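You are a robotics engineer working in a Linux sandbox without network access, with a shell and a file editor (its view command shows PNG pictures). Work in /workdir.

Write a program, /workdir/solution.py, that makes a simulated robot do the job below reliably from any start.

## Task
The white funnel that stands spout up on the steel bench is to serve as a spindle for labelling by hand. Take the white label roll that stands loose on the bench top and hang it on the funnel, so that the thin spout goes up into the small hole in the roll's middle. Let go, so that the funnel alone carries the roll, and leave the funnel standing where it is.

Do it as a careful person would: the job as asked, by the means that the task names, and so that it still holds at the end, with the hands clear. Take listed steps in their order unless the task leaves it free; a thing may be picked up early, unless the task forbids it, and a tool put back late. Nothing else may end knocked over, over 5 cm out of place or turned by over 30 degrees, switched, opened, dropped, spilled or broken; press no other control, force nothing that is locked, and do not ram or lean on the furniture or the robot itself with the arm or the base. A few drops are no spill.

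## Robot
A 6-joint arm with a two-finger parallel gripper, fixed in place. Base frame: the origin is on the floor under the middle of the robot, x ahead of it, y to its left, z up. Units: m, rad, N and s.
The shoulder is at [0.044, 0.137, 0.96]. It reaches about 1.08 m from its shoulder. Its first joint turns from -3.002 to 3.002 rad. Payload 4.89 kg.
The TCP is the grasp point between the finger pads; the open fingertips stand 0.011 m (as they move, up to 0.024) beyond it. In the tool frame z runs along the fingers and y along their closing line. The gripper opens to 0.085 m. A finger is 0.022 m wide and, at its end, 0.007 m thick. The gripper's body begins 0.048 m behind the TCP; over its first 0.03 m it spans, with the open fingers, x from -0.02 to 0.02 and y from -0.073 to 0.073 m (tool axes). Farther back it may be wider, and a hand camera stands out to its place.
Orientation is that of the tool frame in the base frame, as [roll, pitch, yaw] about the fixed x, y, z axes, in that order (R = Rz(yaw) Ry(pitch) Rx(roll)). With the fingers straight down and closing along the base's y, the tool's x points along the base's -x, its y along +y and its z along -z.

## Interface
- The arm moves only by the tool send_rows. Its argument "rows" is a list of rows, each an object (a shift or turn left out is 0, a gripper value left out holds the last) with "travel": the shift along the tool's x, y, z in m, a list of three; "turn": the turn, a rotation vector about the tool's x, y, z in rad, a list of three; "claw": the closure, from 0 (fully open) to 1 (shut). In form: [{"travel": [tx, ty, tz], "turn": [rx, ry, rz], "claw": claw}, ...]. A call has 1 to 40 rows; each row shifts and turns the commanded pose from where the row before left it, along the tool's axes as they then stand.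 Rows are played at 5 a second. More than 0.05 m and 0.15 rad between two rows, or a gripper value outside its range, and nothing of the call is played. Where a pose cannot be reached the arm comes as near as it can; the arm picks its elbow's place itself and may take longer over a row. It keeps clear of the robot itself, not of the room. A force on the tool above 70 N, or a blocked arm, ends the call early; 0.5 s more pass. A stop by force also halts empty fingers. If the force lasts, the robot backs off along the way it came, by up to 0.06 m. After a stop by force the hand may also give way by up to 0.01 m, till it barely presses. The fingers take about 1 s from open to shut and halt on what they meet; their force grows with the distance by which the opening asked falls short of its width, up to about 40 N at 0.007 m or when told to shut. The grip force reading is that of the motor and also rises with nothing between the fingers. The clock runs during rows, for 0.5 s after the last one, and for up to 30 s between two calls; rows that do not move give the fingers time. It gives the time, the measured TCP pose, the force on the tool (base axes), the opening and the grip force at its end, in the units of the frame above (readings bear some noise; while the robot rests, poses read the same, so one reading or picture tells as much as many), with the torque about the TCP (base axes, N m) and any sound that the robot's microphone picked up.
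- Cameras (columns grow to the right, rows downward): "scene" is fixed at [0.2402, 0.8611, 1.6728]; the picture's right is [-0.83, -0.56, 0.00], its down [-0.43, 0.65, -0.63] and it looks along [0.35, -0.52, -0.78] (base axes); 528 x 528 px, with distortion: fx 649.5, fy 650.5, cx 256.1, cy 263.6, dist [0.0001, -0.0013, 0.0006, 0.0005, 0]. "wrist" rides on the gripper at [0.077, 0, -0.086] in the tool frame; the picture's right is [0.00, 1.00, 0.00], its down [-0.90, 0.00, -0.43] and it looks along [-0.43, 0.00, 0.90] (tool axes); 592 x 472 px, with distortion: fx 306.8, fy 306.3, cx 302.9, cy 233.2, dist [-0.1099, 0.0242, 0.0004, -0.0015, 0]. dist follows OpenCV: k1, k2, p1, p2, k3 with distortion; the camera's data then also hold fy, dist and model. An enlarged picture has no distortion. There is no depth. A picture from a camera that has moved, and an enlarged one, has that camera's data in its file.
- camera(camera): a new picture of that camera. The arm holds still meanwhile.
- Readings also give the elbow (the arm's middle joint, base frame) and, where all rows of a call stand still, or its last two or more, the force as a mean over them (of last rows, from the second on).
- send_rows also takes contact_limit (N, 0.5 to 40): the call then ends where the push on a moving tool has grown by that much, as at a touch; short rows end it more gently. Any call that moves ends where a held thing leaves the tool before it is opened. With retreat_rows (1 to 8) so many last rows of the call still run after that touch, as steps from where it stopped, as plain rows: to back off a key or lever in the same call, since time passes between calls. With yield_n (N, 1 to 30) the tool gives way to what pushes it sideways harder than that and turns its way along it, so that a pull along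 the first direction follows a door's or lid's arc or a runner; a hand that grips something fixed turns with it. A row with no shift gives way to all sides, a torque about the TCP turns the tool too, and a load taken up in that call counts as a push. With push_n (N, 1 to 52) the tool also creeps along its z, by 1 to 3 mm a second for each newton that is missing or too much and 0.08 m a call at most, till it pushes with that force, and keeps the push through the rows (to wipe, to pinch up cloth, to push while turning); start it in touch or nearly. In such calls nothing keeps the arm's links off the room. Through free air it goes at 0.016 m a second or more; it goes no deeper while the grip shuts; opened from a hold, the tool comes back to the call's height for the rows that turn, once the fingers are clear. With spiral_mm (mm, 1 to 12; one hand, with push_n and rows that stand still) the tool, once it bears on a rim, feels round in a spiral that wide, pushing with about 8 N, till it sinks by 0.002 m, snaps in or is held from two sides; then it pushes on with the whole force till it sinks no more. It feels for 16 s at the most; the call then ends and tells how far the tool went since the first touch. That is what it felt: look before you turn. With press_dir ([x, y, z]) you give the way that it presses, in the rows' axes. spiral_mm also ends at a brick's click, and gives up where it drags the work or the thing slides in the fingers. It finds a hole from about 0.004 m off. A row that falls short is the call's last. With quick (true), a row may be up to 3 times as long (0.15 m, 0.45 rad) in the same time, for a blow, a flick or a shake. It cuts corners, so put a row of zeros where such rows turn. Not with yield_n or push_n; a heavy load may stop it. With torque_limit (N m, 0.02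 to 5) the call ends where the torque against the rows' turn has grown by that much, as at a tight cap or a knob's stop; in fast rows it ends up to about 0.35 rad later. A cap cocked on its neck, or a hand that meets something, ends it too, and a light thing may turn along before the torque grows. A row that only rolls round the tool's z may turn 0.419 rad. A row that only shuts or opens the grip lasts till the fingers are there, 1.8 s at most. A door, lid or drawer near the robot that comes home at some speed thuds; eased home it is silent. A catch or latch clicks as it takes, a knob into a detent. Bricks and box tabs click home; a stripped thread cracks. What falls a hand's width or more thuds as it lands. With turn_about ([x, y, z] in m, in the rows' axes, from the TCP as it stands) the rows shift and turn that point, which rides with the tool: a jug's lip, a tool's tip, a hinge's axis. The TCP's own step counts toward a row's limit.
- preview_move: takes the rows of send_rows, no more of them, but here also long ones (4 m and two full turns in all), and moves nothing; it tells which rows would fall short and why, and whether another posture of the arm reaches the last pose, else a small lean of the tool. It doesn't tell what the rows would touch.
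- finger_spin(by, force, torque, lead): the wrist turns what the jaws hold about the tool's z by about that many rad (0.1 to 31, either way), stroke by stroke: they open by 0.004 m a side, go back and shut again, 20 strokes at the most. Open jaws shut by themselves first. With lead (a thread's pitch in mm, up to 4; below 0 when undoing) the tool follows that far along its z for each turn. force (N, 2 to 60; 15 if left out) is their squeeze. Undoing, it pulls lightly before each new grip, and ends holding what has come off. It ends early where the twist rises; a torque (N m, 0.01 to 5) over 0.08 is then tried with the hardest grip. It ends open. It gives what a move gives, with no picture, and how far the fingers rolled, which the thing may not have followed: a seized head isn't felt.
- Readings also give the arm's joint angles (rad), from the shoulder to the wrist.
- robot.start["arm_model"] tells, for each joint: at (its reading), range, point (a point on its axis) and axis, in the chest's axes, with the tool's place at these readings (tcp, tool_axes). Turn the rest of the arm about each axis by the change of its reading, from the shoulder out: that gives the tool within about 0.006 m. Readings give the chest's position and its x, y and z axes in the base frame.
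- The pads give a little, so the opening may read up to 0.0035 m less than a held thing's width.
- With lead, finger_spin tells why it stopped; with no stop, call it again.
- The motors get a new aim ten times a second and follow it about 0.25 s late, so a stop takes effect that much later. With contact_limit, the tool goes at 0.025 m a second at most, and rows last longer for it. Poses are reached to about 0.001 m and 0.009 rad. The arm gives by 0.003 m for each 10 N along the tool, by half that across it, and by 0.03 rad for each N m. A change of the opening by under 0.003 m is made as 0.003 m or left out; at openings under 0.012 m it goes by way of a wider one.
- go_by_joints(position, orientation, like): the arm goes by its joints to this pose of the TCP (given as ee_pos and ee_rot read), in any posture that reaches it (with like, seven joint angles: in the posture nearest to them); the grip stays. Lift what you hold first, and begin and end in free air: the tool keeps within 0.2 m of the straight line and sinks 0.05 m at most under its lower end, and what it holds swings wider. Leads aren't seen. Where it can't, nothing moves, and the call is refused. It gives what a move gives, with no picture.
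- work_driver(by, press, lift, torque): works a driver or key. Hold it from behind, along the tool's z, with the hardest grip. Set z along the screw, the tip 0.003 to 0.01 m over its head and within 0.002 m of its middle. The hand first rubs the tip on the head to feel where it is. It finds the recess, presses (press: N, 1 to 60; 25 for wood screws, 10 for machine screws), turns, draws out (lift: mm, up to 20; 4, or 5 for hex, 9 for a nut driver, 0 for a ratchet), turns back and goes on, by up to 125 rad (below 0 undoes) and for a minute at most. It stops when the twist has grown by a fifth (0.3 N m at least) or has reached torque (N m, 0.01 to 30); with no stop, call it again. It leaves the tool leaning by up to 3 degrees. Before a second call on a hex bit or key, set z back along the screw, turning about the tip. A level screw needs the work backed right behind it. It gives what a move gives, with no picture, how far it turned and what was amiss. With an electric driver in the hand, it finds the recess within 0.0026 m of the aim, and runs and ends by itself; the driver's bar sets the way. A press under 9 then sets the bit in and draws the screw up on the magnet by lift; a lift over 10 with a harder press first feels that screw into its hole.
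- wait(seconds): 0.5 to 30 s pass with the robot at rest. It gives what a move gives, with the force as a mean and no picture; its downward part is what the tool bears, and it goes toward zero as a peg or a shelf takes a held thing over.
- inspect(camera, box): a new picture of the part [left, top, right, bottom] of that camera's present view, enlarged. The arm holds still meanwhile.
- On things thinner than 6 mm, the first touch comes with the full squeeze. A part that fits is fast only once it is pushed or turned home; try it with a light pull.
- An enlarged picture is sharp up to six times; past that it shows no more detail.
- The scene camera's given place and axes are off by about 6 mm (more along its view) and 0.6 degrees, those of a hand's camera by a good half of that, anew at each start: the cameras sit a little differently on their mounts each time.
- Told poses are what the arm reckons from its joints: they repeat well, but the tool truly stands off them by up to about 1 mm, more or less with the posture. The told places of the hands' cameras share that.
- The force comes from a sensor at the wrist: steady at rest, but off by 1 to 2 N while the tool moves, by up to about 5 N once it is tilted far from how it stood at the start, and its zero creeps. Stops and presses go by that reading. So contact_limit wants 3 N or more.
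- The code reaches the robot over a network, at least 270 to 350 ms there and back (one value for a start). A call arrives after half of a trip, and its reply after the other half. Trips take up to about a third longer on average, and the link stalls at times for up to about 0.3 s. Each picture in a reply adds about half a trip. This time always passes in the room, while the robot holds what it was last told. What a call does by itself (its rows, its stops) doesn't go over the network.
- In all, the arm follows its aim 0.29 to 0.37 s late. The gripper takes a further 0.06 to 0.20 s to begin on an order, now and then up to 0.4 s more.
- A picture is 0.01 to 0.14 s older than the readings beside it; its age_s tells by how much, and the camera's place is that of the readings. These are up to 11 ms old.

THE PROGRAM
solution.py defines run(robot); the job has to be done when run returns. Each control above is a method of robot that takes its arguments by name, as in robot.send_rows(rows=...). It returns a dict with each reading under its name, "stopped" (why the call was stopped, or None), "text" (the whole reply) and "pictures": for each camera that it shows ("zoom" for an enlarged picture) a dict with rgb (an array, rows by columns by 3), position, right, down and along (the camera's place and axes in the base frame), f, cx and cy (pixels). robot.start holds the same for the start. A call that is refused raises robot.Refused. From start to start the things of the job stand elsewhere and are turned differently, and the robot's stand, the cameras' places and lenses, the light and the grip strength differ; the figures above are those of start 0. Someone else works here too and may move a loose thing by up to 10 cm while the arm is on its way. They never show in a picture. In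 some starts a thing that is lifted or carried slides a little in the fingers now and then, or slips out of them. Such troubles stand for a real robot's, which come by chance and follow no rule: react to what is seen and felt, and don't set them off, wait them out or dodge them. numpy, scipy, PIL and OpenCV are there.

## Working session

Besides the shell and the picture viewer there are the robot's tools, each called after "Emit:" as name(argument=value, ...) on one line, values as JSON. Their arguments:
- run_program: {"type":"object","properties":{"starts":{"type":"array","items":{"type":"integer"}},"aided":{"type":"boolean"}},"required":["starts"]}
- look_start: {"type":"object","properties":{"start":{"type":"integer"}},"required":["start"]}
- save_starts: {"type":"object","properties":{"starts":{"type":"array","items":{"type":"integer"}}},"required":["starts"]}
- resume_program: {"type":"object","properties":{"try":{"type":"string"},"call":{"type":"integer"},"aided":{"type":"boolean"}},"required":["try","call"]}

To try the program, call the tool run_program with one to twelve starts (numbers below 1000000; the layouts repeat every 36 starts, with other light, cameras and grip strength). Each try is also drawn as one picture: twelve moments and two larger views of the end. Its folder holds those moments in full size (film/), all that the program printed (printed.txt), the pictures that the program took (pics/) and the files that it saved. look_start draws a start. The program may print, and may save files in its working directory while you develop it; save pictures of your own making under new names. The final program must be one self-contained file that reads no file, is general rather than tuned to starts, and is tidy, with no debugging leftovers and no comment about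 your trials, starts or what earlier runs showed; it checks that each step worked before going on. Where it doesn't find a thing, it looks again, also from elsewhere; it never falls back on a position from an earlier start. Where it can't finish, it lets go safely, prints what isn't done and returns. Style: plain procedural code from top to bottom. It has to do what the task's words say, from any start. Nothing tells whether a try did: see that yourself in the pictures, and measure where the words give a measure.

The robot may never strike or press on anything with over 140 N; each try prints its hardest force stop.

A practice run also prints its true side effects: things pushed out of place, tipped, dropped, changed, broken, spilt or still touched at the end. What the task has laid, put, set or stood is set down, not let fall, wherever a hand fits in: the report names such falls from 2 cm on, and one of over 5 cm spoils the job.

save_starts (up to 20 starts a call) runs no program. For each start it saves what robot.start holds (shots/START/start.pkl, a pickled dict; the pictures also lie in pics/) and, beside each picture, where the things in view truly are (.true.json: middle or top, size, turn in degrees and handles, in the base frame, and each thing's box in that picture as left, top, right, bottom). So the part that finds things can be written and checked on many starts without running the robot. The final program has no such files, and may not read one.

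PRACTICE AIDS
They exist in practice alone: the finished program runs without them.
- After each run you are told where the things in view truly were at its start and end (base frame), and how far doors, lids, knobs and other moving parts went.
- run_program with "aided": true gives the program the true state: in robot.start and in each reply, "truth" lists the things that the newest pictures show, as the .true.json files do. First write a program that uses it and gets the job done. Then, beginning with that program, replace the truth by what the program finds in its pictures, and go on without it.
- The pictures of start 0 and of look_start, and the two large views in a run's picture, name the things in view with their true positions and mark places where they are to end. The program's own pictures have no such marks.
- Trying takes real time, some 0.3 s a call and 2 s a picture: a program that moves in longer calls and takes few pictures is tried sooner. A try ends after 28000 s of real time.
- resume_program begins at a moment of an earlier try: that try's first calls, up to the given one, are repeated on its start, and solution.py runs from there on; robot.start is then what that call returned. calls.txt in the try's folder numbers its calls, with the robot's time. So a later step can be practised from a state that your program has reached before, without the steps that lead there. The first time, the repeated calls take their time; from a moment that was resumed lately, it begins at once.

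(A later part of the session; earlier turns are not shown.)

View /workdir/m_scene_0.png

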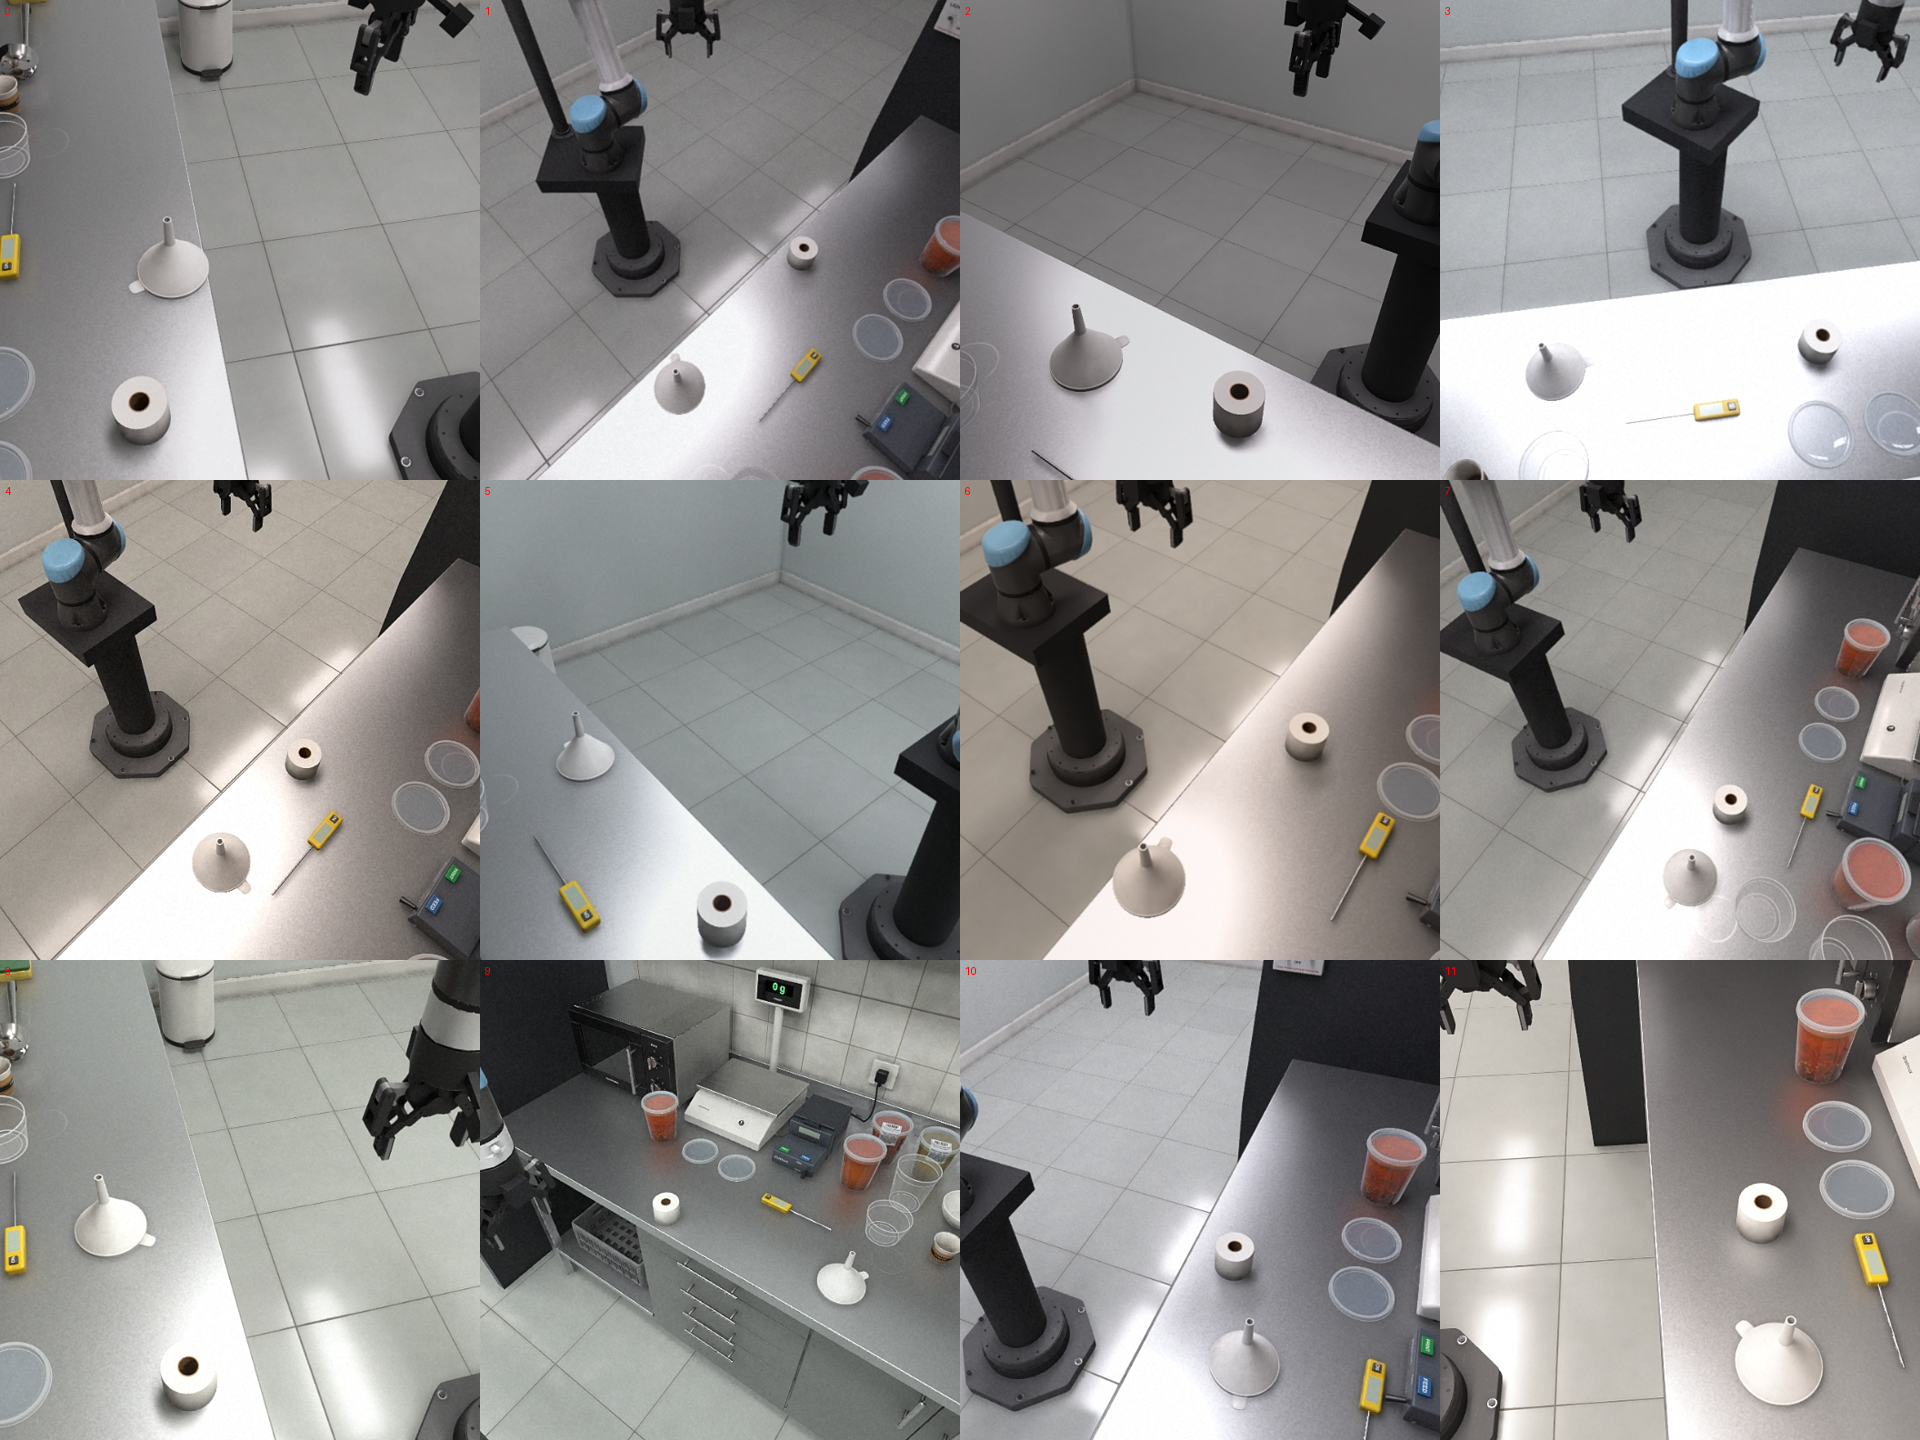

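View /workdir/m_scene_1.png

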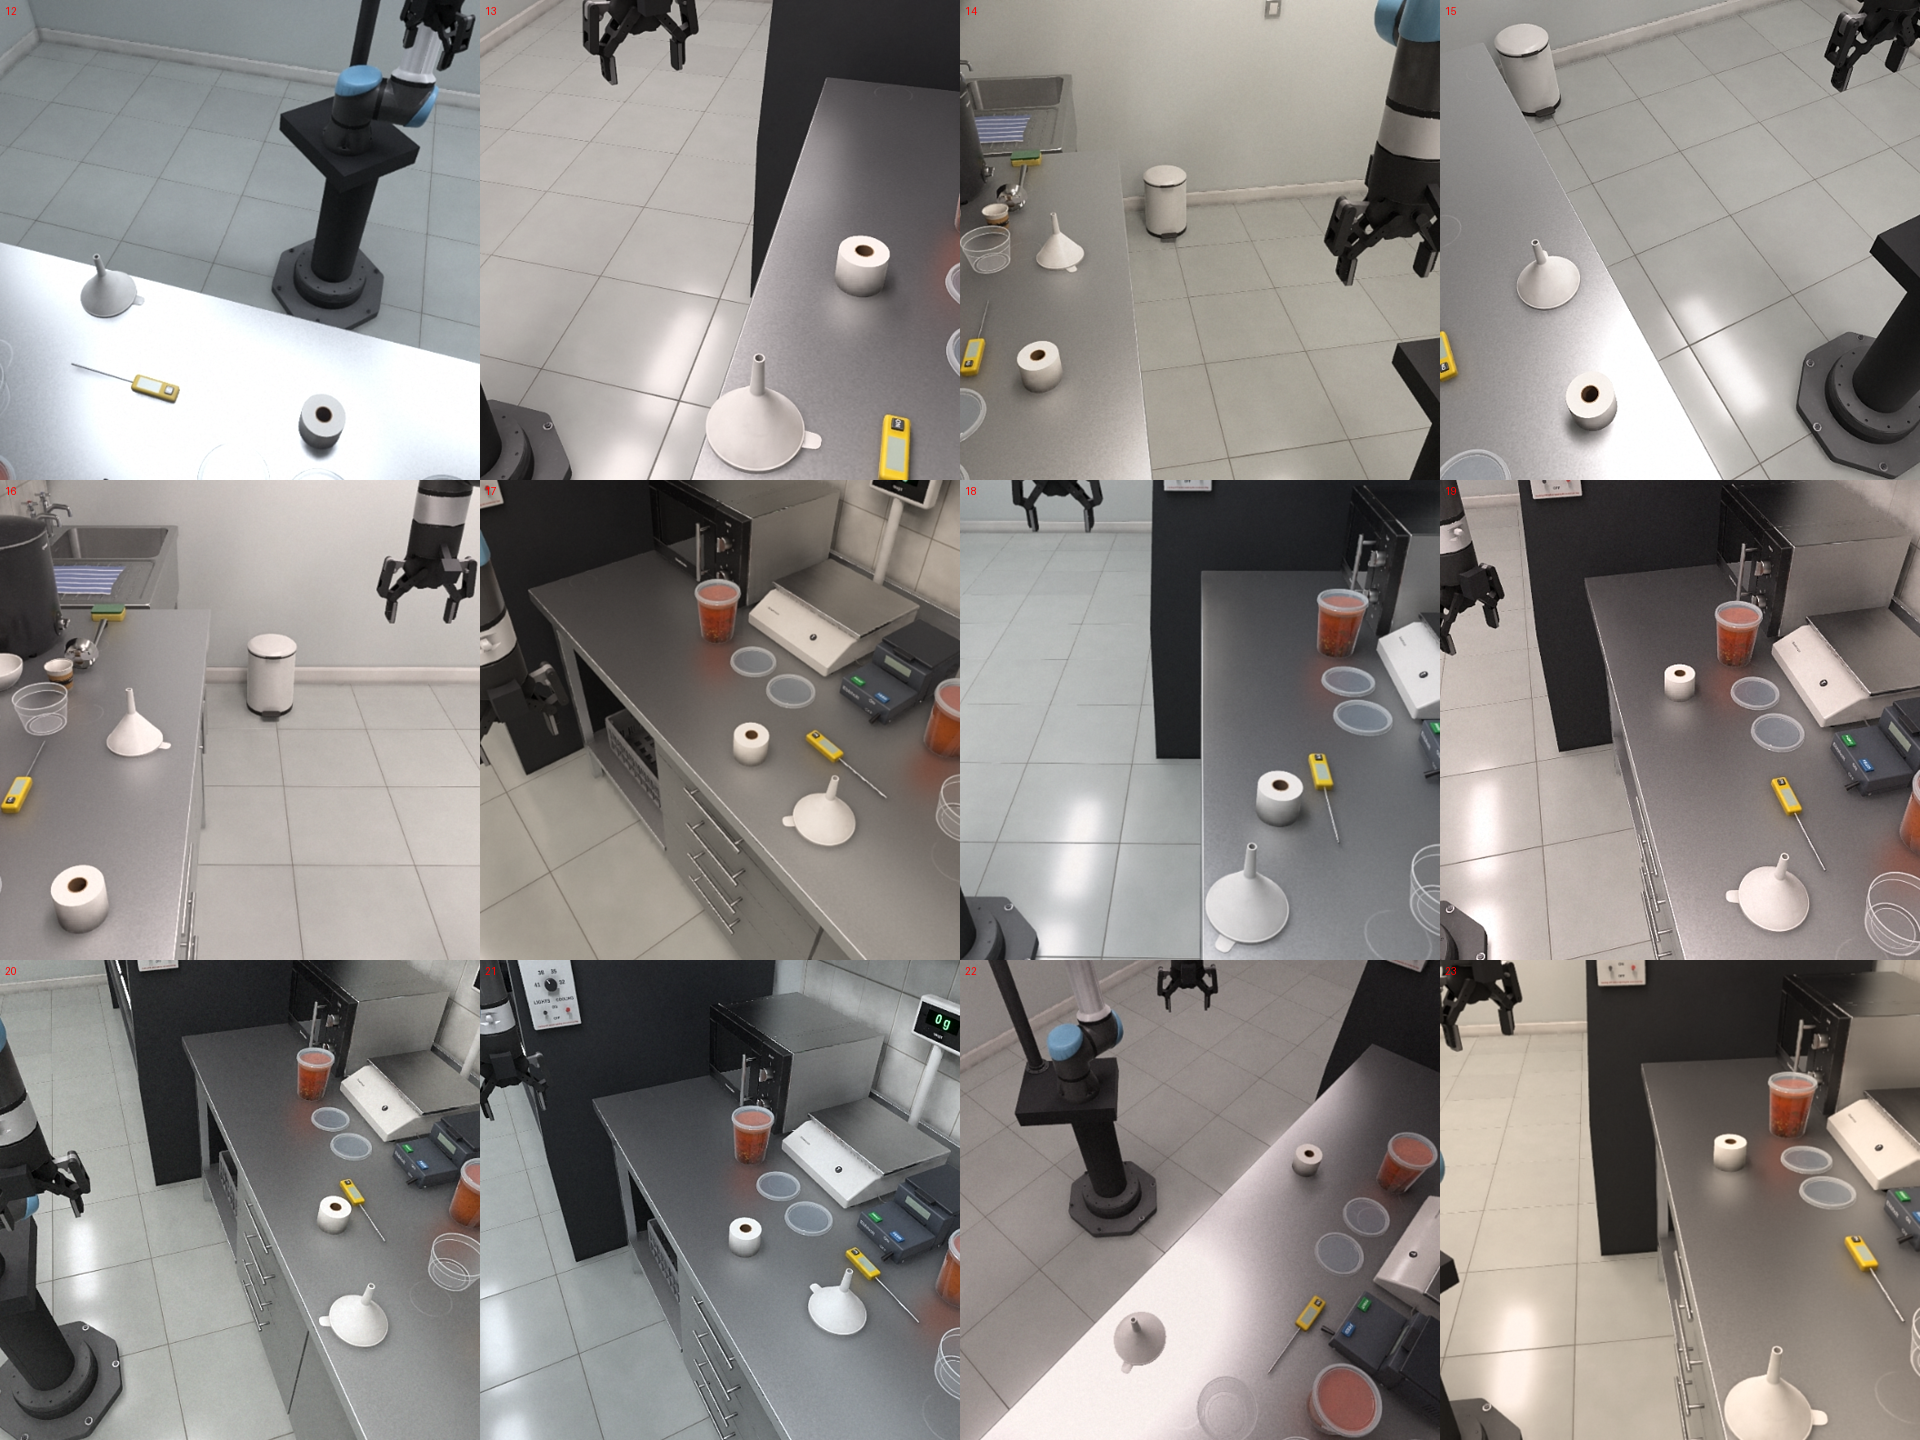

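View /workdir/m_scene_2.png

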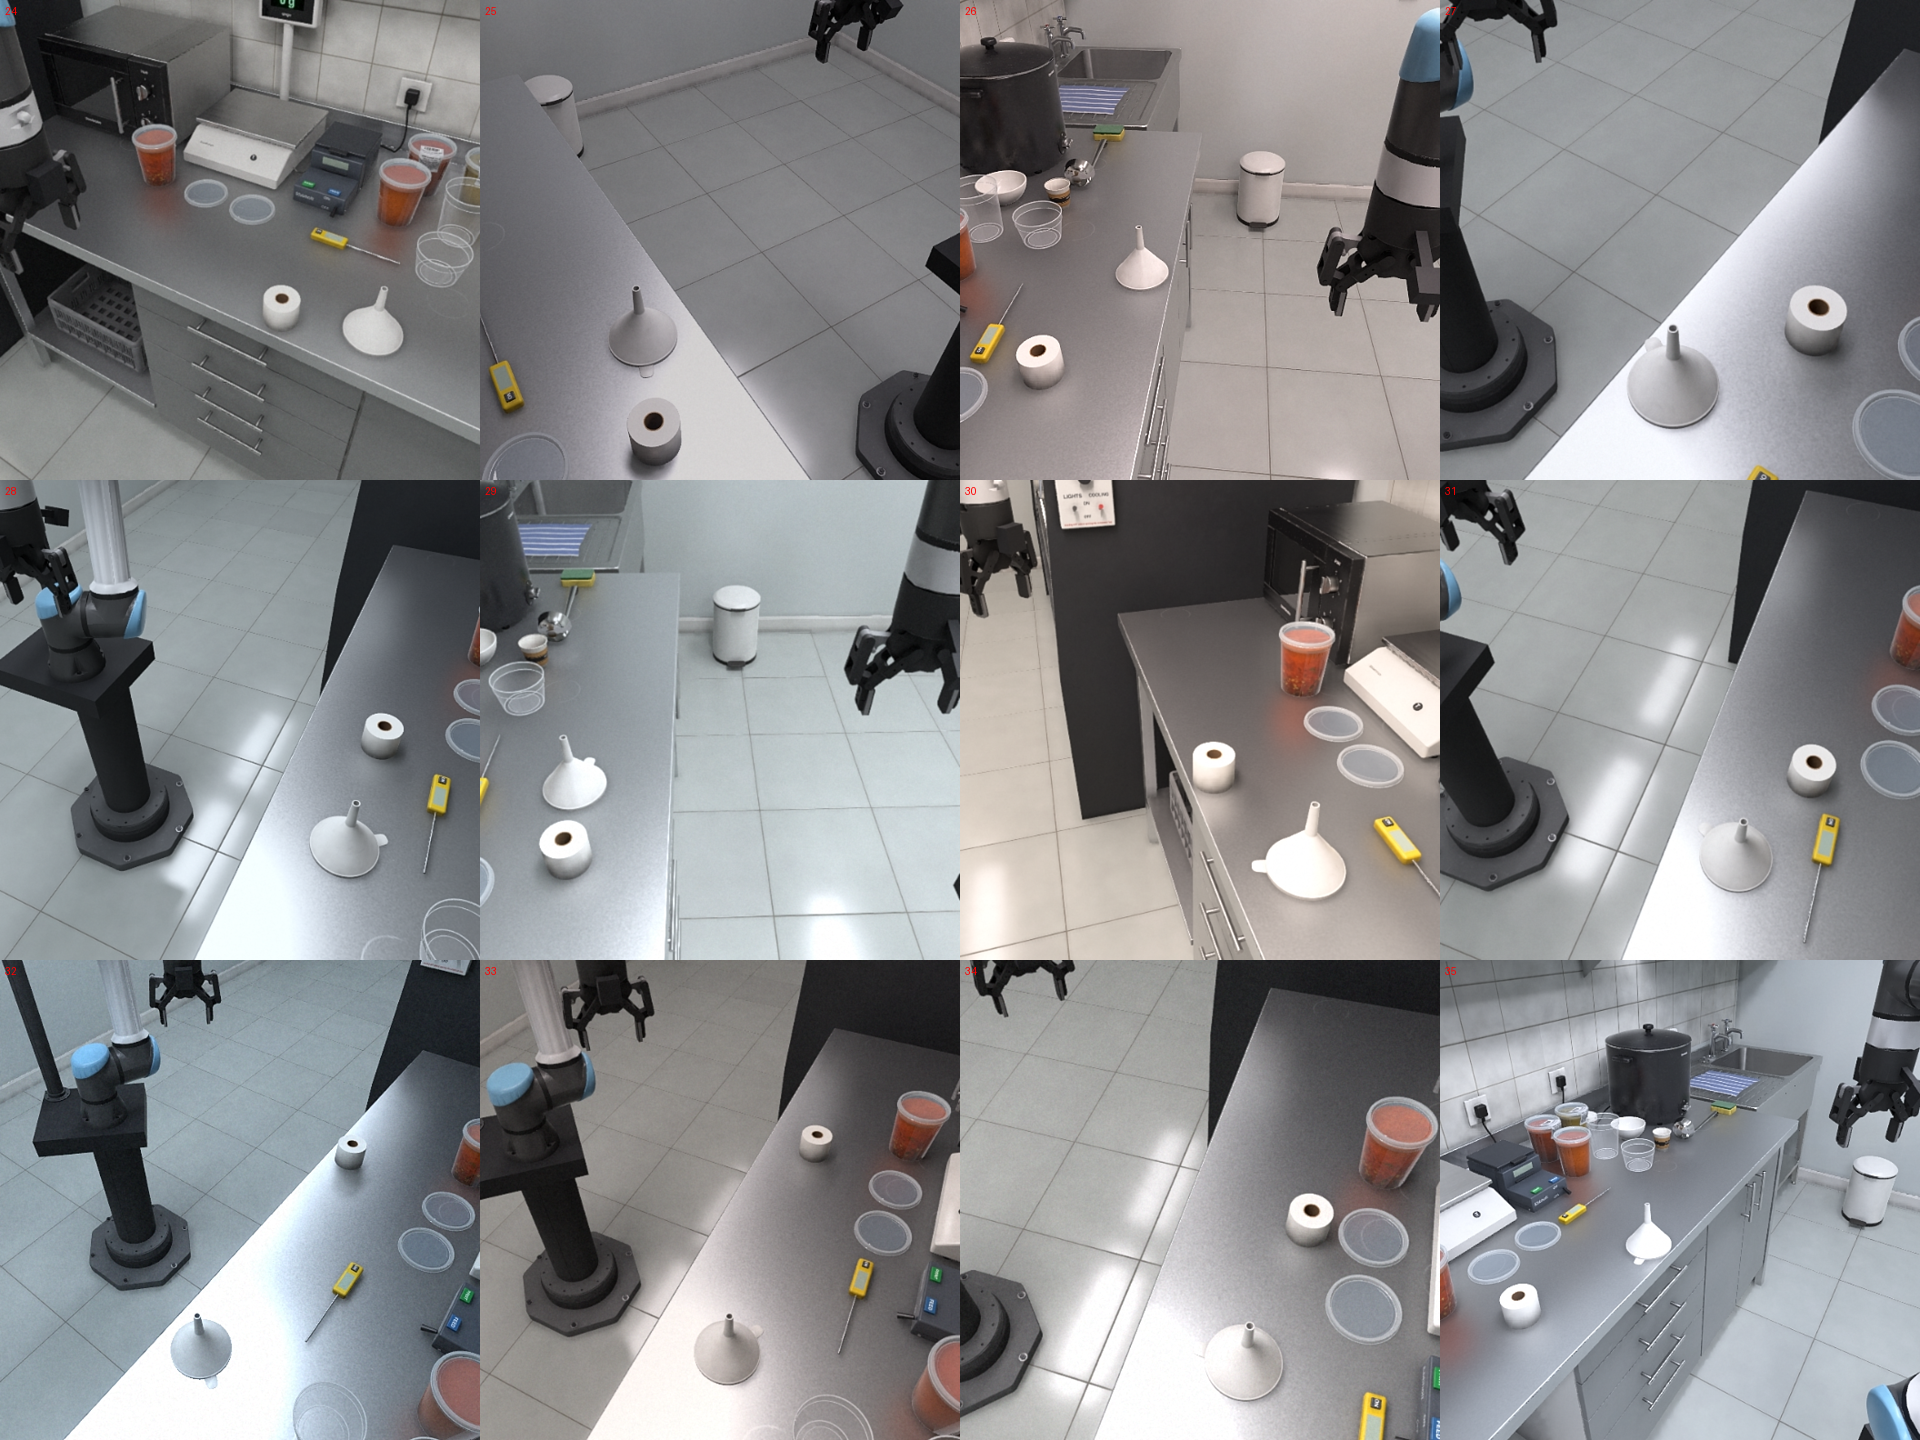

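View /workdir/m_wrist_0.png

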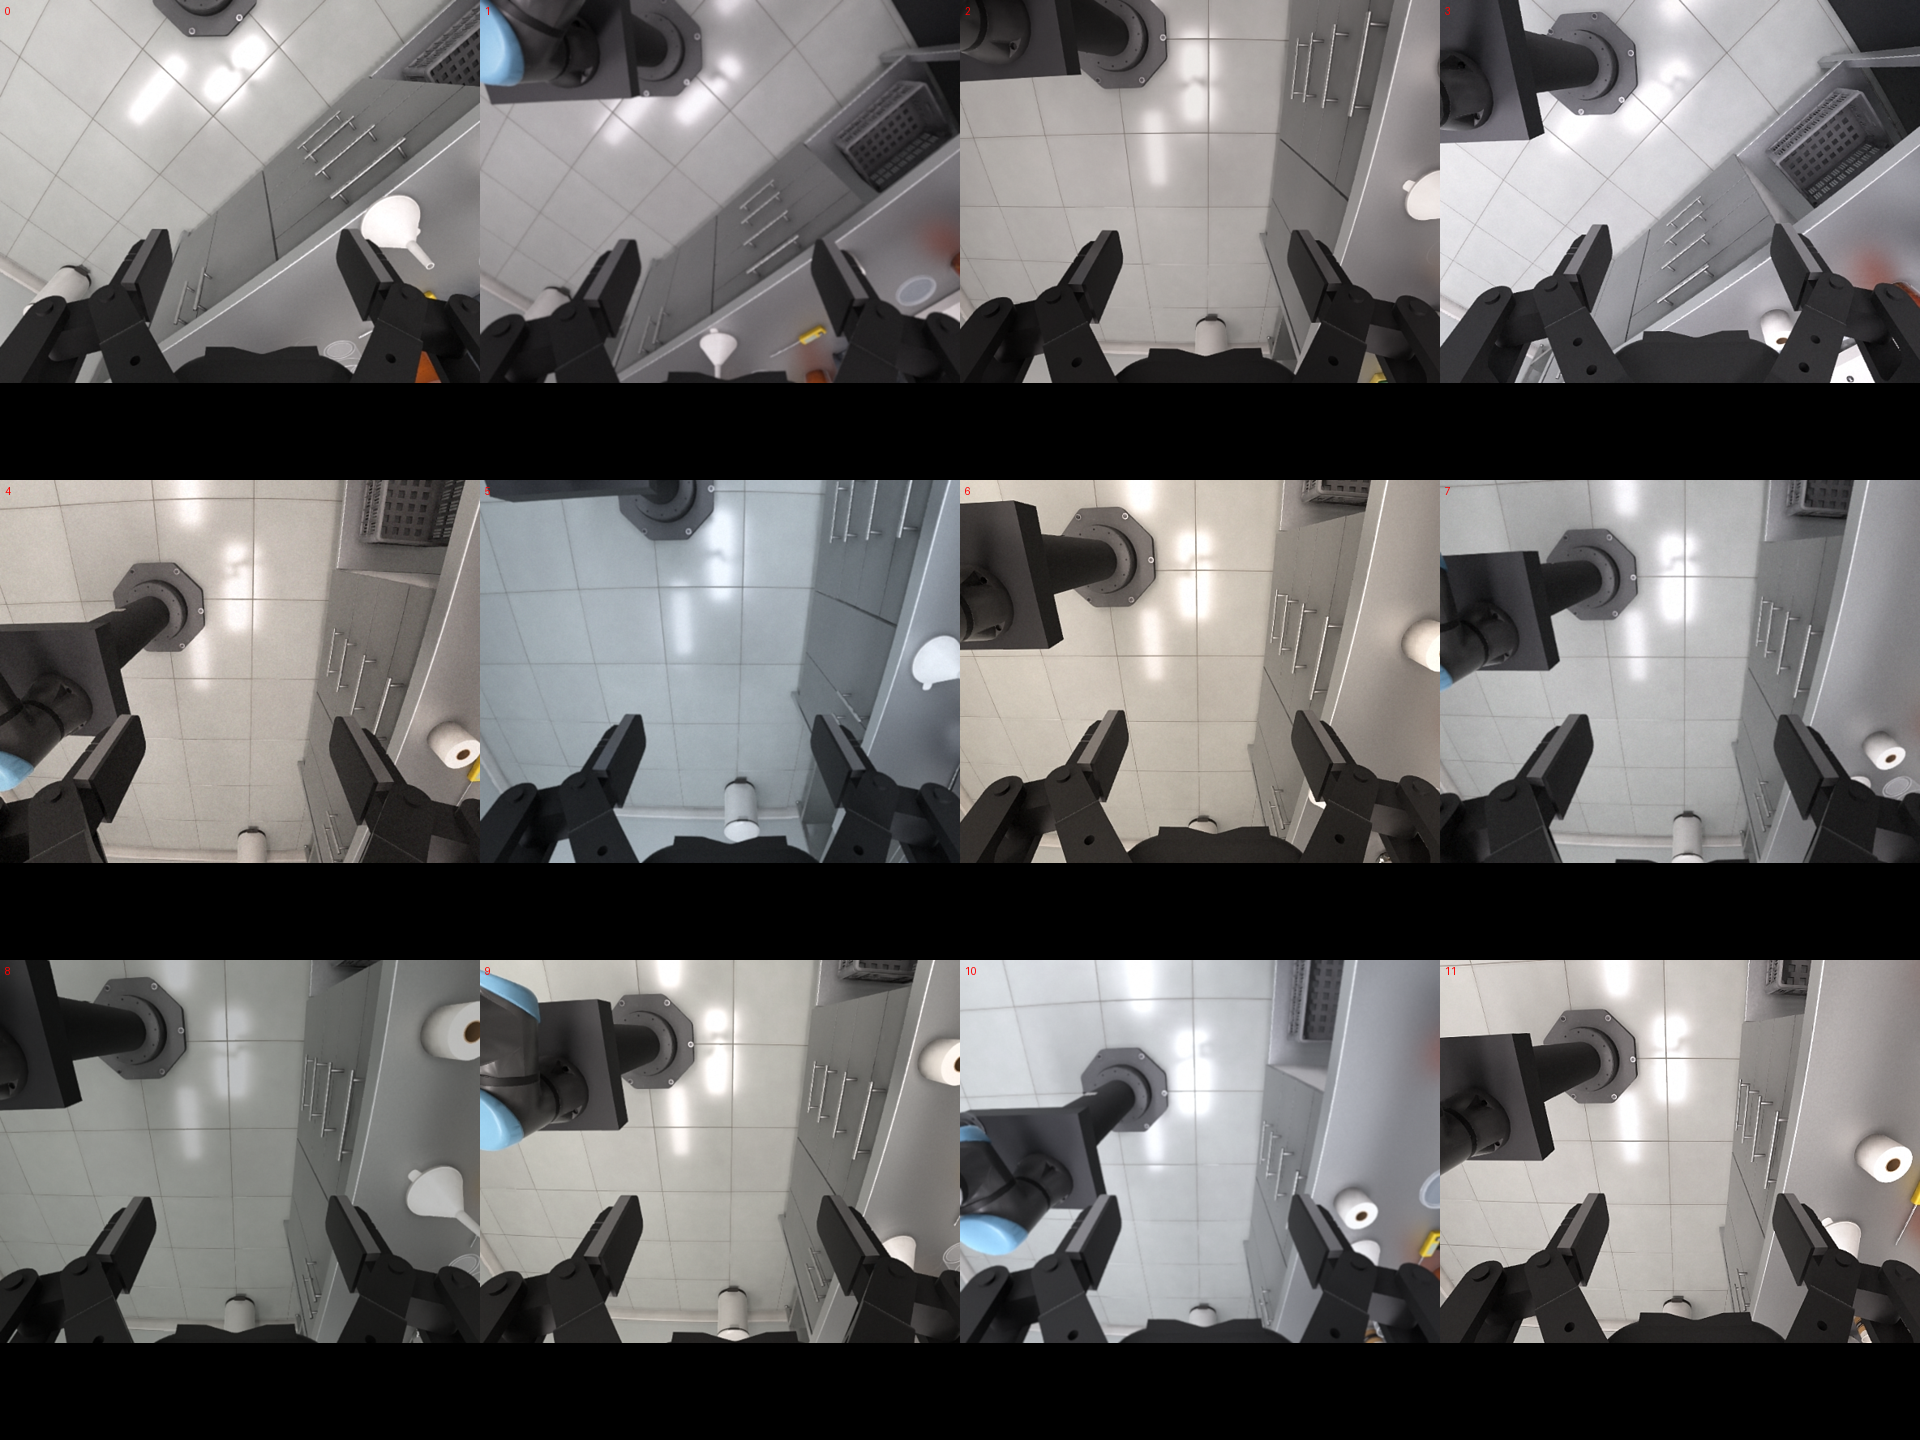

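```bash
cd /workdir; cat > kin.py <<'E'
import pickle,json,os,numpy as np
from scipy.spatial.transform import Rotation as Ro
from scipy.optimize import least_squares
def fk(m,q):
    R=np.eye(3);t=np.zeros(3);pts=[]
    for i in range(7):
        a=np.array(m['axis'][i]);p=np.array(m['point'][i])
        pts.append(R@p+t)
        if not a.any(): continue
        r=Ro.from_rotvec(a/np.linalg.norm(a)*(q[i]-m['at'][i])).as_matrix()
        t=R@(p-r@p)+t;R=R@r
    return R@m['tcp']+t+[0,0,.96],R@np.array(m['tool_axes']).T,np.array(pts)+[0,0,.96]
def ori(phi,th):
    z=np.array([np.sin(th)*np.cos(phi),np.sin(th)*np.sin(phi),-np.cos(th)])
    x=np.array([np.cos(th)*np.cos(phi),np.cos(th)*np.sin(phi),np.sin(th)])
    return np.c_[x,np.cross(z,x),z]
def ik(m,p,R,q0):
    def f(q):
        a,b,_=fk(m,q);return np.r_[a-p,.3*Ro.from_matrix(b.T@R).as_rotvec(),q[2]]
    r=least_squares(f,q0);return r.x,np.linalg.norm(r.fun)
if __name__=='__main__':
  for s in sorted(int(s) for s in os.listdir('shots')):
    d=pickle.load(open(f'shots/{s}/start.pkl','rb'));w=d['pictures']['wrist']
    R=Ro.from_euler('xyz',d['ee_rot']).as_matrix()
    c=R.T@(w['position']-d['ee_pos'])
    print(s,c.round(4),(R.T@w['along']).round(2),(R.T@w['right']).round(2),w['f'],w['dist'][:2],round(np.degrees(np.arctan2(c[0],-c[2])),1),np.round(d['joint angles'],2))
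  m=d['arm_model']
  for p in [(1.015,.22,1.0),(1.015,.22,1.12),(1.015,.22,1.18),(1.1,.25,1.1),(.5,.944,1.12),(.5,.944,1.18),(.55,1.03,1.1),(.0,.76,.935),(.49,.58,.935),(.45,.5,.935),(.09,.957,.935)]:
    b=np.arctan2(p[1],p[0]-.06)
    for dphi in (0,10,20):
        q,e=ik(m,np.array(p),ori(b+np.radians(dphi),np.radians(42)),np.array([b,.5,0,1.2,2,1.57,2.8]))
        print(p,dphi,q.round(2),round(e,4),fk(m,q)[2][4].round(2))
E
python kin.py
```

```text
0 [ 0.0767  0.0004 -0.0856] [-0.43 -0.    0.9 ] [-0.  1.  0.] 306.8 [-0.1099  0.0242] 41.8 [ 0.12 -0.15  0.    1.57  1.42  1.57  0.12]
1 [ 0.0766 -0.0001 -0.0857] [-0.43  0.    0.9 ] [ 0.  1. -0.] 306.8 [-0.1099  0.0242] 41.8 [ 0.82 -0.29  0.    1.44  1.15  1.57  0.82]
2 [ 0.0773 -0.0003 -0.0855] [-0.43  0.    0.9 ] [ 0.  1. -0.] 306.8 [-0.1099  0.0242] 42.1 [ 0.83 -0.13  0.    1.46  1.33  1.57  0.83]
3 [ 0.0771 -0.0005 -0.0857] [-0.43 -0.    0.9 ] [0. 1. 0.] 306.8 [-0.1099  0.0242] 42.0 [ 1.14 -0.11  0.    1.54  1.43  1.57  1.14]
4 [ 0.0769 -0.0003 -0.086 ] [-0.43  0.    0.9 ] [-0.  1. -0.] 306.8 [-0.1099  0.0242] 41.8 [ 1.81 -0.01  0.    1.44  1.43  1.57  1.81]
5 [ 0.0766 -0.0003 -0.0859] [-0.43  0.    0.9 ] [-0.  1. -0.] 306.8 [-0.1099  0.0242] 41.7 [ 0.42 -0.14  0.    1.32  1.18  1.57  0.42]
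6 [ 0.0768 -0.0004 -0.0857] [-0.43 -0.    0.9 ] [0. 1. 0.] 306.8 [-0.1099  0.0242] 41.9 [ 1.28 -0.09  0.    1.52  1.44  1.57  1.28]
7 [ 0.0768 -0.     -0.0857] [-0.43  0.    0.9 ] [-0.  1. -0.] 306.8 [-0.1099  0.0242] 41.9 [ 1.48 -0.02  0.    1.26  1.24  1.57  1.48]
8 [ 0.077   0.0005 -0.0856] [-0.43  0.    0.9 ] [-0.  1. -0.] 306.8 [-0.1099  0.0242] 42.0 [1.2  0.01 0.   1.42 1.43 1.57 1.2 ]
9 [ 0.0769 -0.0002 -0.0857] [-0.43  0.    0.9 ] [0. 1. 0.] 306.8 [-0.1099  0.0242] 41.9 [ 1.31 -0.25  0.    1.47  1.22  1.57  1.31]
10 [ 0.0769 -0.0003 -0.0857] [-0.43  0.    0.9 ] [-0.  1. -0.] 306.8 [-0.1099  0.0242] 41.9 [1.86 0.02 0.   1.25 1.27 1.57 1.86]
11 [ 0.0772  0.0005 -0.0856] [-0.43 -0.    0.9 ] [0. 1. 0.] 306.8 [-0.1099  0.0242] 42.0 [ 1.47 -0.05  0.    1.44  1.38  1.57  1.47]
12 [ 0.0767 -0.0006 -0.0858] [-0.43  0.    0.9 ] [-0.  1. -0.] 306.8 [-0.1099  0.0242] 41.8 [ 0.74 -0.3   0.    1.46  1.16  1.57  0.74]
13 [ 0.0769 -0.0002 -0.0858] [-0.43 -0.    0.9 ] [0. 1. 0.] 306.8 [-0.1099  0.0242] 41.9 [0.64 0.01 0.   1.41 1.42 1.57 0.64]
14 [ 0.0765 -0.0003 -0.0858] [-0.43  0.    0.9 ] [ 0.  1. -0.] 306.8 [-0.1099  0.0242] 41.7 [1.77 0.01 0.   1.2  1.22 1.57 1.77]
15 [ 0.0766 -0.0003 -0.0857] [-0.43  0.    0.9 ] [ 0.  1. -0.] 306.8 [-0.1099  0.0242] 41.8 [ 0.94 -0.26  0.    1.4   1.13  1.57  0.94]
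16 [ 0.0764  0.0005 -0.086 ] [-0.43 -0.    0.9 ] [0. 1. 0.] 306.8 [-0.1099  0.0242] 41.6 [ 0.57 -0.17  0.    1.54  1.37  1.57  0.57]
17 [ 0.0764 -0.0002 -0.0857] [-0.43  0.    0.9 ] [ 0.  1. -0.] 306.8 [-0.1099  0.0242] 41.7 [ 1.08 -0.19  0.    1.56  1.37  1.57  1.08]
18 [ 0.0766  0.0004 -0.0855] [-0.43 -0.    0.9 ] [-0.  1.  0.] 306.8 [-0.1099  0.0242] 41.9 [ 1.54 -0.    0.    1.22  1.22  1.57  1.54]
19 [ 0.0764 -0.0002 -0.0861] [-0.43  0.    0.9 ] [-0.  1. -0.] 306.8 [-0.1099  0.0242] 41.6 [ 0.43 -0.18  0.    1.51  1.33  1.57  0.43]
20 [ 0.077  -0.0003 -0.086 ] [-0.43  0.    0.9 ] [ 0.  1. -0.] 306.8 [-0.1099  0.0242] 41.8 [ 0.45 -0.17  0.    1.46  1.3   1.57  0.45]
21 [ 0.0766 -0.0001 -0.0856] [-0.43  0.    0.9 ] [-0.  1. -0.] 306.8 [-0.1099  0.0242] 41.8 [1.89 0.02 0.   1.3  1.31 1.57 1.89]
22 [ 0.0767  0.0005 -0.086 ] [-0.43 -0.    0.9 ] [-0.  1.  0.] 306.8 [-0.1099  0.0242] 41.7 [ 0.76 -0.14  0.    1.47  1.33  1.57  0.76]
23 [ 0.0766  0.0002 -0.0856] [-0.43  0.    0.9 ] [0. 1. 0.] 306.8 [-0.1099  0.0242] 41.8 [ 0.14 -0.35  0.    1.46  1.11  1.57  0.14]
24 [ 0.0764 -0.     -0.0859] [-0.43  0.    0.9 ] [-0.  1. -0.] 306.8 [-0.1099  0.0242] 41.7 [ 1.19 -0.25  0.    1.42  1.18  1.57  1.18]
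25 [ 0.0773  0.0003 -0.086 ] [-0.43  0.    0.9 ] [ 0.  1. -0.] 306.8 [-0.1099  0.0242] 41.9 [ 0.53 -0.17  0.    1.51  1.34  1.57  0.53]
26 [ 0.0767 -0.0001 -0.086 ] [-0.43 -0.    0.9 ] [0. 1. 0.] 306.8 [-0.1099  0.0242] 41.7 [ 1.47 -0.05  0.    1.44  1.38  1.57  1.47]
27 [ 0.0769  0.0002 -0.0859] [-0.43 -0.    0.9 ] [-0.  1. -0.] 306.8 [-0.1099  0.0242] 41.8 [ 0.46 -0.18  0.    1.55  1.37  1.57  0.46]
28 [ 0.0771  0.0002 -0.0857] [-0.43  0.    0.9 ] [ 0.  1. -0.] 306.8 [-0.1099  0.0242] 42.0 [ 0.43 -0.17  0.    1.47  1.3   1.57  0.43]
29 [ 0.0768  0.0004 -0.0857] [-0.43 -0.    0.9 ] [-0.  1.  0.] 306.8 [-0.1099  0.0242] 41.9 [ 1.16 -0.27  0.    1.52  1.24  1.57  1.16]
30 [ 0.0773  0.0001 -0.0859] [-0.43  0.    0.9 ] [-0.  1. -0.] 306.8 [-0.1099  0.0242] 42.0 [ 1.09 -0.02  0.    1.43  1.41  1.57  1.09]
31 [ 0.0768  0.0004 -0.0855] [-0.43 -0.    0.9 ] [-0.  1. -0.] 306.8 [-0.1099  0.0242] 41.9 [ 1.17 -0.27  0.    1.49  1.22  1.57  1.17]
32 [ 0.0771 -0.0003 -0.086 ] [-0.43  0.    0.9 ] [ 0.  1. -0.] 306.8 [-0.1099  0.0242] 41.9 [ 0.42 -0.16  0.    1.42  1.26  1.57  0.42]
33 [ 0.0775  0.0003 -0.0855] [-0.43 -0.    0.9 ] [-0.  1.  0.] 306.8 [-0.1099  0.0242] 42.2 [ 0.24 -0.16  0.    1.4   1.24  1.57  0.24]
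34 [ 0.0765  0.0003 -0.086 ] [-0.43  0.    0.9 ] [ 0.  1. -0.] 306.8 [-0.1099  0.0242] 41.7 [ 1.   -0.13  0.    1.54  1.41  1.57  1.  ]
35 [ 0.0773  0.0002 -0.0856] [-0.43  0.    0.9 ] [ 0.  1. -0.] 306.8 [-0.1099  0.0242] 42.1 [-0.07 -0.36  0.    1.47  1.11  1.57 -0.07]
36 [ 0.0765 -0.0001 -0.0858] [-0.43  0.    0.9 ] [-0.  1. -0.] 306.8 [-0.1099  0.0242] 41.7 [ 1.3  -0.09  0.    1.53  1.45  1.57  1.3 ]
37 [ 0.0768 -0.0006 -0.0857] [-0.43 -0.    0.9 ] [-0.  1.  0.] 306.8 [-0.1099  0.0242] 41.9 [-0.12 -0.21  0.    1.53  1.33  1.57 -0.12]
72 [ 0.0772  0.     -0.0858] [-0.43 -0.    0.9 ] [0. 1. 0.] 306.8 [-0.1099  0.0242] 42.0 [ 0.23 -0.2   0.    1.57  1.37  1.57  0.23]
73 [ 0.0763  0.0001 -0.0858] [-0.43 -0.    0.9 ] [0. 1. 0.] 306.8 [-0.1099  0.0242] 41.7 [ 1.2  -0.09  0.    1.45  1.36  1.57  1.2 ]
(1.015, 0.22, 1.0) 0 [ 0.06  0.97 -0.    0.83  2.52  1.46  3.02] 0.0 [0.79 0.05 1.11]
(1.015, 0.22, 1.0) 10 [ 0.03  0.97 -0.    0.82  2.49  1.32  2.86] 0.0 [0.79 0.03 1.12]
(1.015, 0.22, 1.0) 20 [-0.    0.99  0.    0.78  2.41  1.2   2.69] 0.0 [0.8  0.   1.12]
(1.015, 0.22, 1.12) 0 [0.06 0.93 0.   0.59 2.25 1.46 3.02] 0.0 [0.79 0.05 1.23]
(1.015, 0.22, 1.12) 10 [0.03 0.94 0.   0.58 2.21 1.32 2.86] 0.0 [0.79 0.03 1.24]
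(1.015, 0.22, 1.12) 20 [-0.    0.96 -0.    0.52  2.12  1.2   2.69] 0.0 [0.8  0.   1.24]
(1.015, 0.22, 1.18) 0 [ 0.06  0.98 -0.    0.35  2.05  1.46  3.02] 0.0 [0.79 0.05 1.29]
(1.015, 0.22, 1.18) 10 [0.03 0.99 0.   0.32 2.01 1.32 2.86] 0.0 [0.79 0.03 1.3 ]
(1.015, 0.22, 1.18) 20 [-0.    1.05 -0.    0.19  1.89  1.2   2.69] 0.0 [0.8 0.  1.3]
(1.1, 0.25, 1.1) 0 [ 0.08  1.29  0.   -0.    2.07  1.46  3.03] 0.0379 [0.84 0.07 1.19]
(1.1, 0.25, 1.1) 10 [ 0.05  1.28  0.   -0.    2.05  1.33  2.88] 0.0392 [0.84 0.05 1.19]
(1.1, 0.25, 1.1) 20 [ 0.02  1.28  0.   -0.    2.01  1.2   2.73] 0.0444 [0.84 0.02 1.19]
(0.5, 0.944, 1.12) 0 [ 0.98  1.25 -0.   -0.    2.01  1.46  3.03] 0.0197 [0.49 0.65 1.22]
(0.5, 0.944, 1.12) 10 [ 0.95  1.25 -0.   -0.    1.98  1.33  2.88] 0.0211 [0.51 0.63 1.22]
(0.5, 0.944, 1.12) 20 [ 0.92  1.25  0.   -0.    1.94  1.2   2.72] 0.0264 [0.53 0.62 1.22]
(0.5, 0.944, 1.18) 0 [ 0.97  1.19 -0.   -0.    1.98  1.45  3.03] 0.0374 [0.48 0.63 1.27]
(0.5, 0.944, 1.18) 10 [ 0.94  1.19 -0.   -0.    1.95  1.32  2.88] 0.0388 [0.5  0.62 1.27]
(0.5, 0.944, 1.18) 20 [ 0.91  1.19 -0.   -0.    1.92  1.2   2.73] 0.0439 [0.52 0.6  1.27]
(0.55, 1.03, 1.1) 0 [ 0.97  1.33 -0.   -0.    2.19  1.45  3.04] 0.0992 [0.5  0.66 1.16]
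(0.55, 1.03, 1.1) 10 [ 0.94  1.32  0.   -0.    2.17  1.33  2.91] 0.1004 [0.52 0.65 1.16]
(0.55, 1.03, 1.1) 20 [ 0.92  1.32 -0.   -0.    2.14  1.21  2.77] 0.105 [0.53 0.63 1.16]
(0.0, 0.76, 0.935) 0 [ 1.42  0.56 -0.    1.77  3.05  1.42  2.97] 0.0 [0.13 0.51 1.05]
(0.0, 0.76, 0.935) 10 [1.38 0.56 0.   1.77 3.01 1.28 2.8 ] 0.0 [0.15 0.5  1.05]
(0.0, 0.76, 0.935) 20 [ 1.34  0.56 -0.    1.75  2.92  1.15  2.62] 0.0 [0.17 0.5  1.06]
(0.49, 0.58, 0.935) 0 [ 0.69  0.49 -0.    1.9   3.11  1.41  2.96] 0.0 [0.42 0.3  1.05]
(0.49, 0.58, 0.935) 10 [ 0.64  0.49 -0.    1.89  3.06  1.27  2.78] 0.0 [0.43 0.29 1.05]
(0.49, 0.58, 0.935) 20 [0.6  0.49 0.   1.87 2.97 1.14 2.6 ] 0.0 [0.45 0.27 1.06]
(0.45, 0.5, 0.935) 0 [0.62 0.33 0.   2.16 3.2  1.38 2.92] 0.0 [0.36 0.22 1.05]
(0.45, 0.5, 0.935) 10 [ 0.56  0.33 -0.    2.15  3.14  1.23  2.74] 0.0 [0.38 0.21 1.05]
(0.45, 0.5, 0.935) 20 [ 0.51  0.32 -0.    2.13  3.04  1.1   2.54] 0.0 [0.39 0.19 1.06]
(0.09, 0.957, 0.935) 0 [ 1.37  0.96 -0.    1.01  2.7   1.46  3.02] 0.0 [0.19 0.7  1.05]
(0.09, 0.957, 0.935) 10 [1.34 0.96 0.   1.   2.67 1.32 2.85] 0.0 [0.22 0.69 1.05]
(0.09, 0.957, 0.935) 20 [1.3  0.97 0.   0.97 2.59 1.19 2.68] 0.0 [0.24 0.69 1.05]
```

```bash
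cd /workdir; cat > k2.py <<'E'
from kin import *
d=pickle.load(open('shots/0/start.pkl','rb'));m=d['arm_model']
for th in (30,42,48,52,56,60,70):
  out=[]
  for z in (1.02,1.075,1.10,1.15):
    for dphi in (5,-20):
        p=np.array([1.4,0,z]);lo,hi=.7,1.3
        for _ in range(9):
            r=(lo+hi)/2
            q,e=ik(m,np.array([.06+r,0,z]),ori(np.radians(dphi),np.radians(th)),np.array([0,.7,0,1.0,2,1.57,2.8]))
            if e<1e-4 and q[3]>.15: lo=r
            else: hi=r
        out.append(round(lo,3))
  q,e=ik(m,np.array([.86,0,.938]),ori(np.radians(5),np.radians(th)),np.array([0,.7,0,1.0,2,1.57,2.8]))
  print(th,out,fk(m,q)[2][4:].round(3).tolist())
R=[]
for s in range(36):
    t=json.load(open(f'shots/{s}/pics/000_scene.true.json'))['things']
    f=t[1];a=np.radians(f['yaw']);c=np.array(f['centre'][:2])-.01*np.array([np.cos(a),np.sin(a)])
    R.append((round(np.hypot(c[0]-.06,c[1]),3),round(np.hypot(t[0]['centre'][0]-.06,t[0]['centre'][1]),3),s))
print([tuple(map(float,r)) for r in sorted(R)])
from PIL import Image
im=Image.new('RGB',(1500,1200))
for i,s in enumerate([0,4,1,7]):
    a=Image.fromarray(pickle.load(open(f'shots/{s}/start.pkl','rb'))['pictures']['wrist']['rgb'])
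    a=a.point(lambda v:int(255*(v/255)**.6))
    im.paste(a.crop((120,260,245,410)).resize((375,450),Image.BICUBIC),((i%2)*750,(i//2)*450))
    im.paste(a.crop((390,260,515,410)).resize((375,450),Image.BICUBIC),((i%2)*750+375,(i//2)*450))
im.crop((0,0,1500,900)).save('f.png')
E
python k2.py
```

```text
30 [1.001, 0.994, 0.985, 0.977, 0.975, 0.967, 0.953, 0.945] [[0.627, -0.116, 1.099], [0.654, 0.008, 1.099], [0.789, -0.006, 1.061]]
42 [1.042, 1.032, 1.028, 1.018, 1.021, 1.009, 1.002, 0.992] [[0.595, -0.12, 1.053], [0.625, 0.004, 1.053], [0.765, -0.008, 1.044]]
48 [1.057, 1.046, 1.046, 1.034, 1.039, 1.027, 1.023, 1.011] [[0.583, -0.122, 1.027], [0.614, 0.001, 1.027], [0.755, -0.009, 1.033]]
52 [1.067, 1.054, 1.056, 1.042, 1.049, 1.036, 1.034, 1.021] [[0.577, -0.124, 1.01], [0.608, -0.001, 1.01], [0.749, -0.01, 1.025]]
56 [1.074, 1.06, 1.064, 1.05, 1.059, 1.045, 1.045, 1.03] [[0.572, -0.126, 0.992], [0.604, -0.003, 0.992], [0.743, -0.01, 1.017]]
60 [1.079, 1.064, 1.07, 1.056, 1.066, 1.05, 1.053, 1.039] [[0.568, -0.127, 0.974], [0.601, -0.005, 0.974], [0.737, -0.011, 1.009]]
70 [1.084, 1.069, 1.08, 1.063, 1.076, 1.06, 1.067, 1.05] [[0.565, -0.132, 0.928], [0.599, -0.01, 0.928], [0.727, -0.012, 0.987]]
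[(0.734, 0.811, 0.0), (0.744, 0.855, 35.0), (0.75, 0.851, 27.0), (0.761, 0.823, 13.0), (0.796, 0.725, 30.0), (0.823, 0.872, 25.0), (0.845, 0.905, 31.0), (0.847, 0.771, 33.0), (0.847, 0.789, 23.0), (0.852, 0.739, 24.0), (0.853, 0.901, 34.0), (0.857, 0.756, 10.0), (0.857, 0.829, 11.0), (0.862, 0.84, 15.0), (0.866, 0.863, 18.0), (0.869, 0.759, 5.0), (0.872, 0.792, 1.0), (0.873, 0.82, 28.0), (0.874, 0.829, 29.0), (0.876, 0.845, 6.0), (0.876, 0.932, 12.0), (0.89, 0.843, 17.0), (0.892, 0.958, 26.0), (0.904, 0.809, 21.0), (0.91, 0.851, 4.0), (0.911, 0.884, 20.0), (0.915, 0.808, 8.0), (0.916, 0.848, 3.0), (0.92, 0.856, 16.0), (0.926, 0.801, 32.0), (0.931, 0.773, 9.0), (0.931, 0.83, 2.0), (0.935, 0.84, 19.0), (0.965, 0.853, 22.0), (0.981, 0.897, 14.0), (1.038, 0.99, 7.0)]
```

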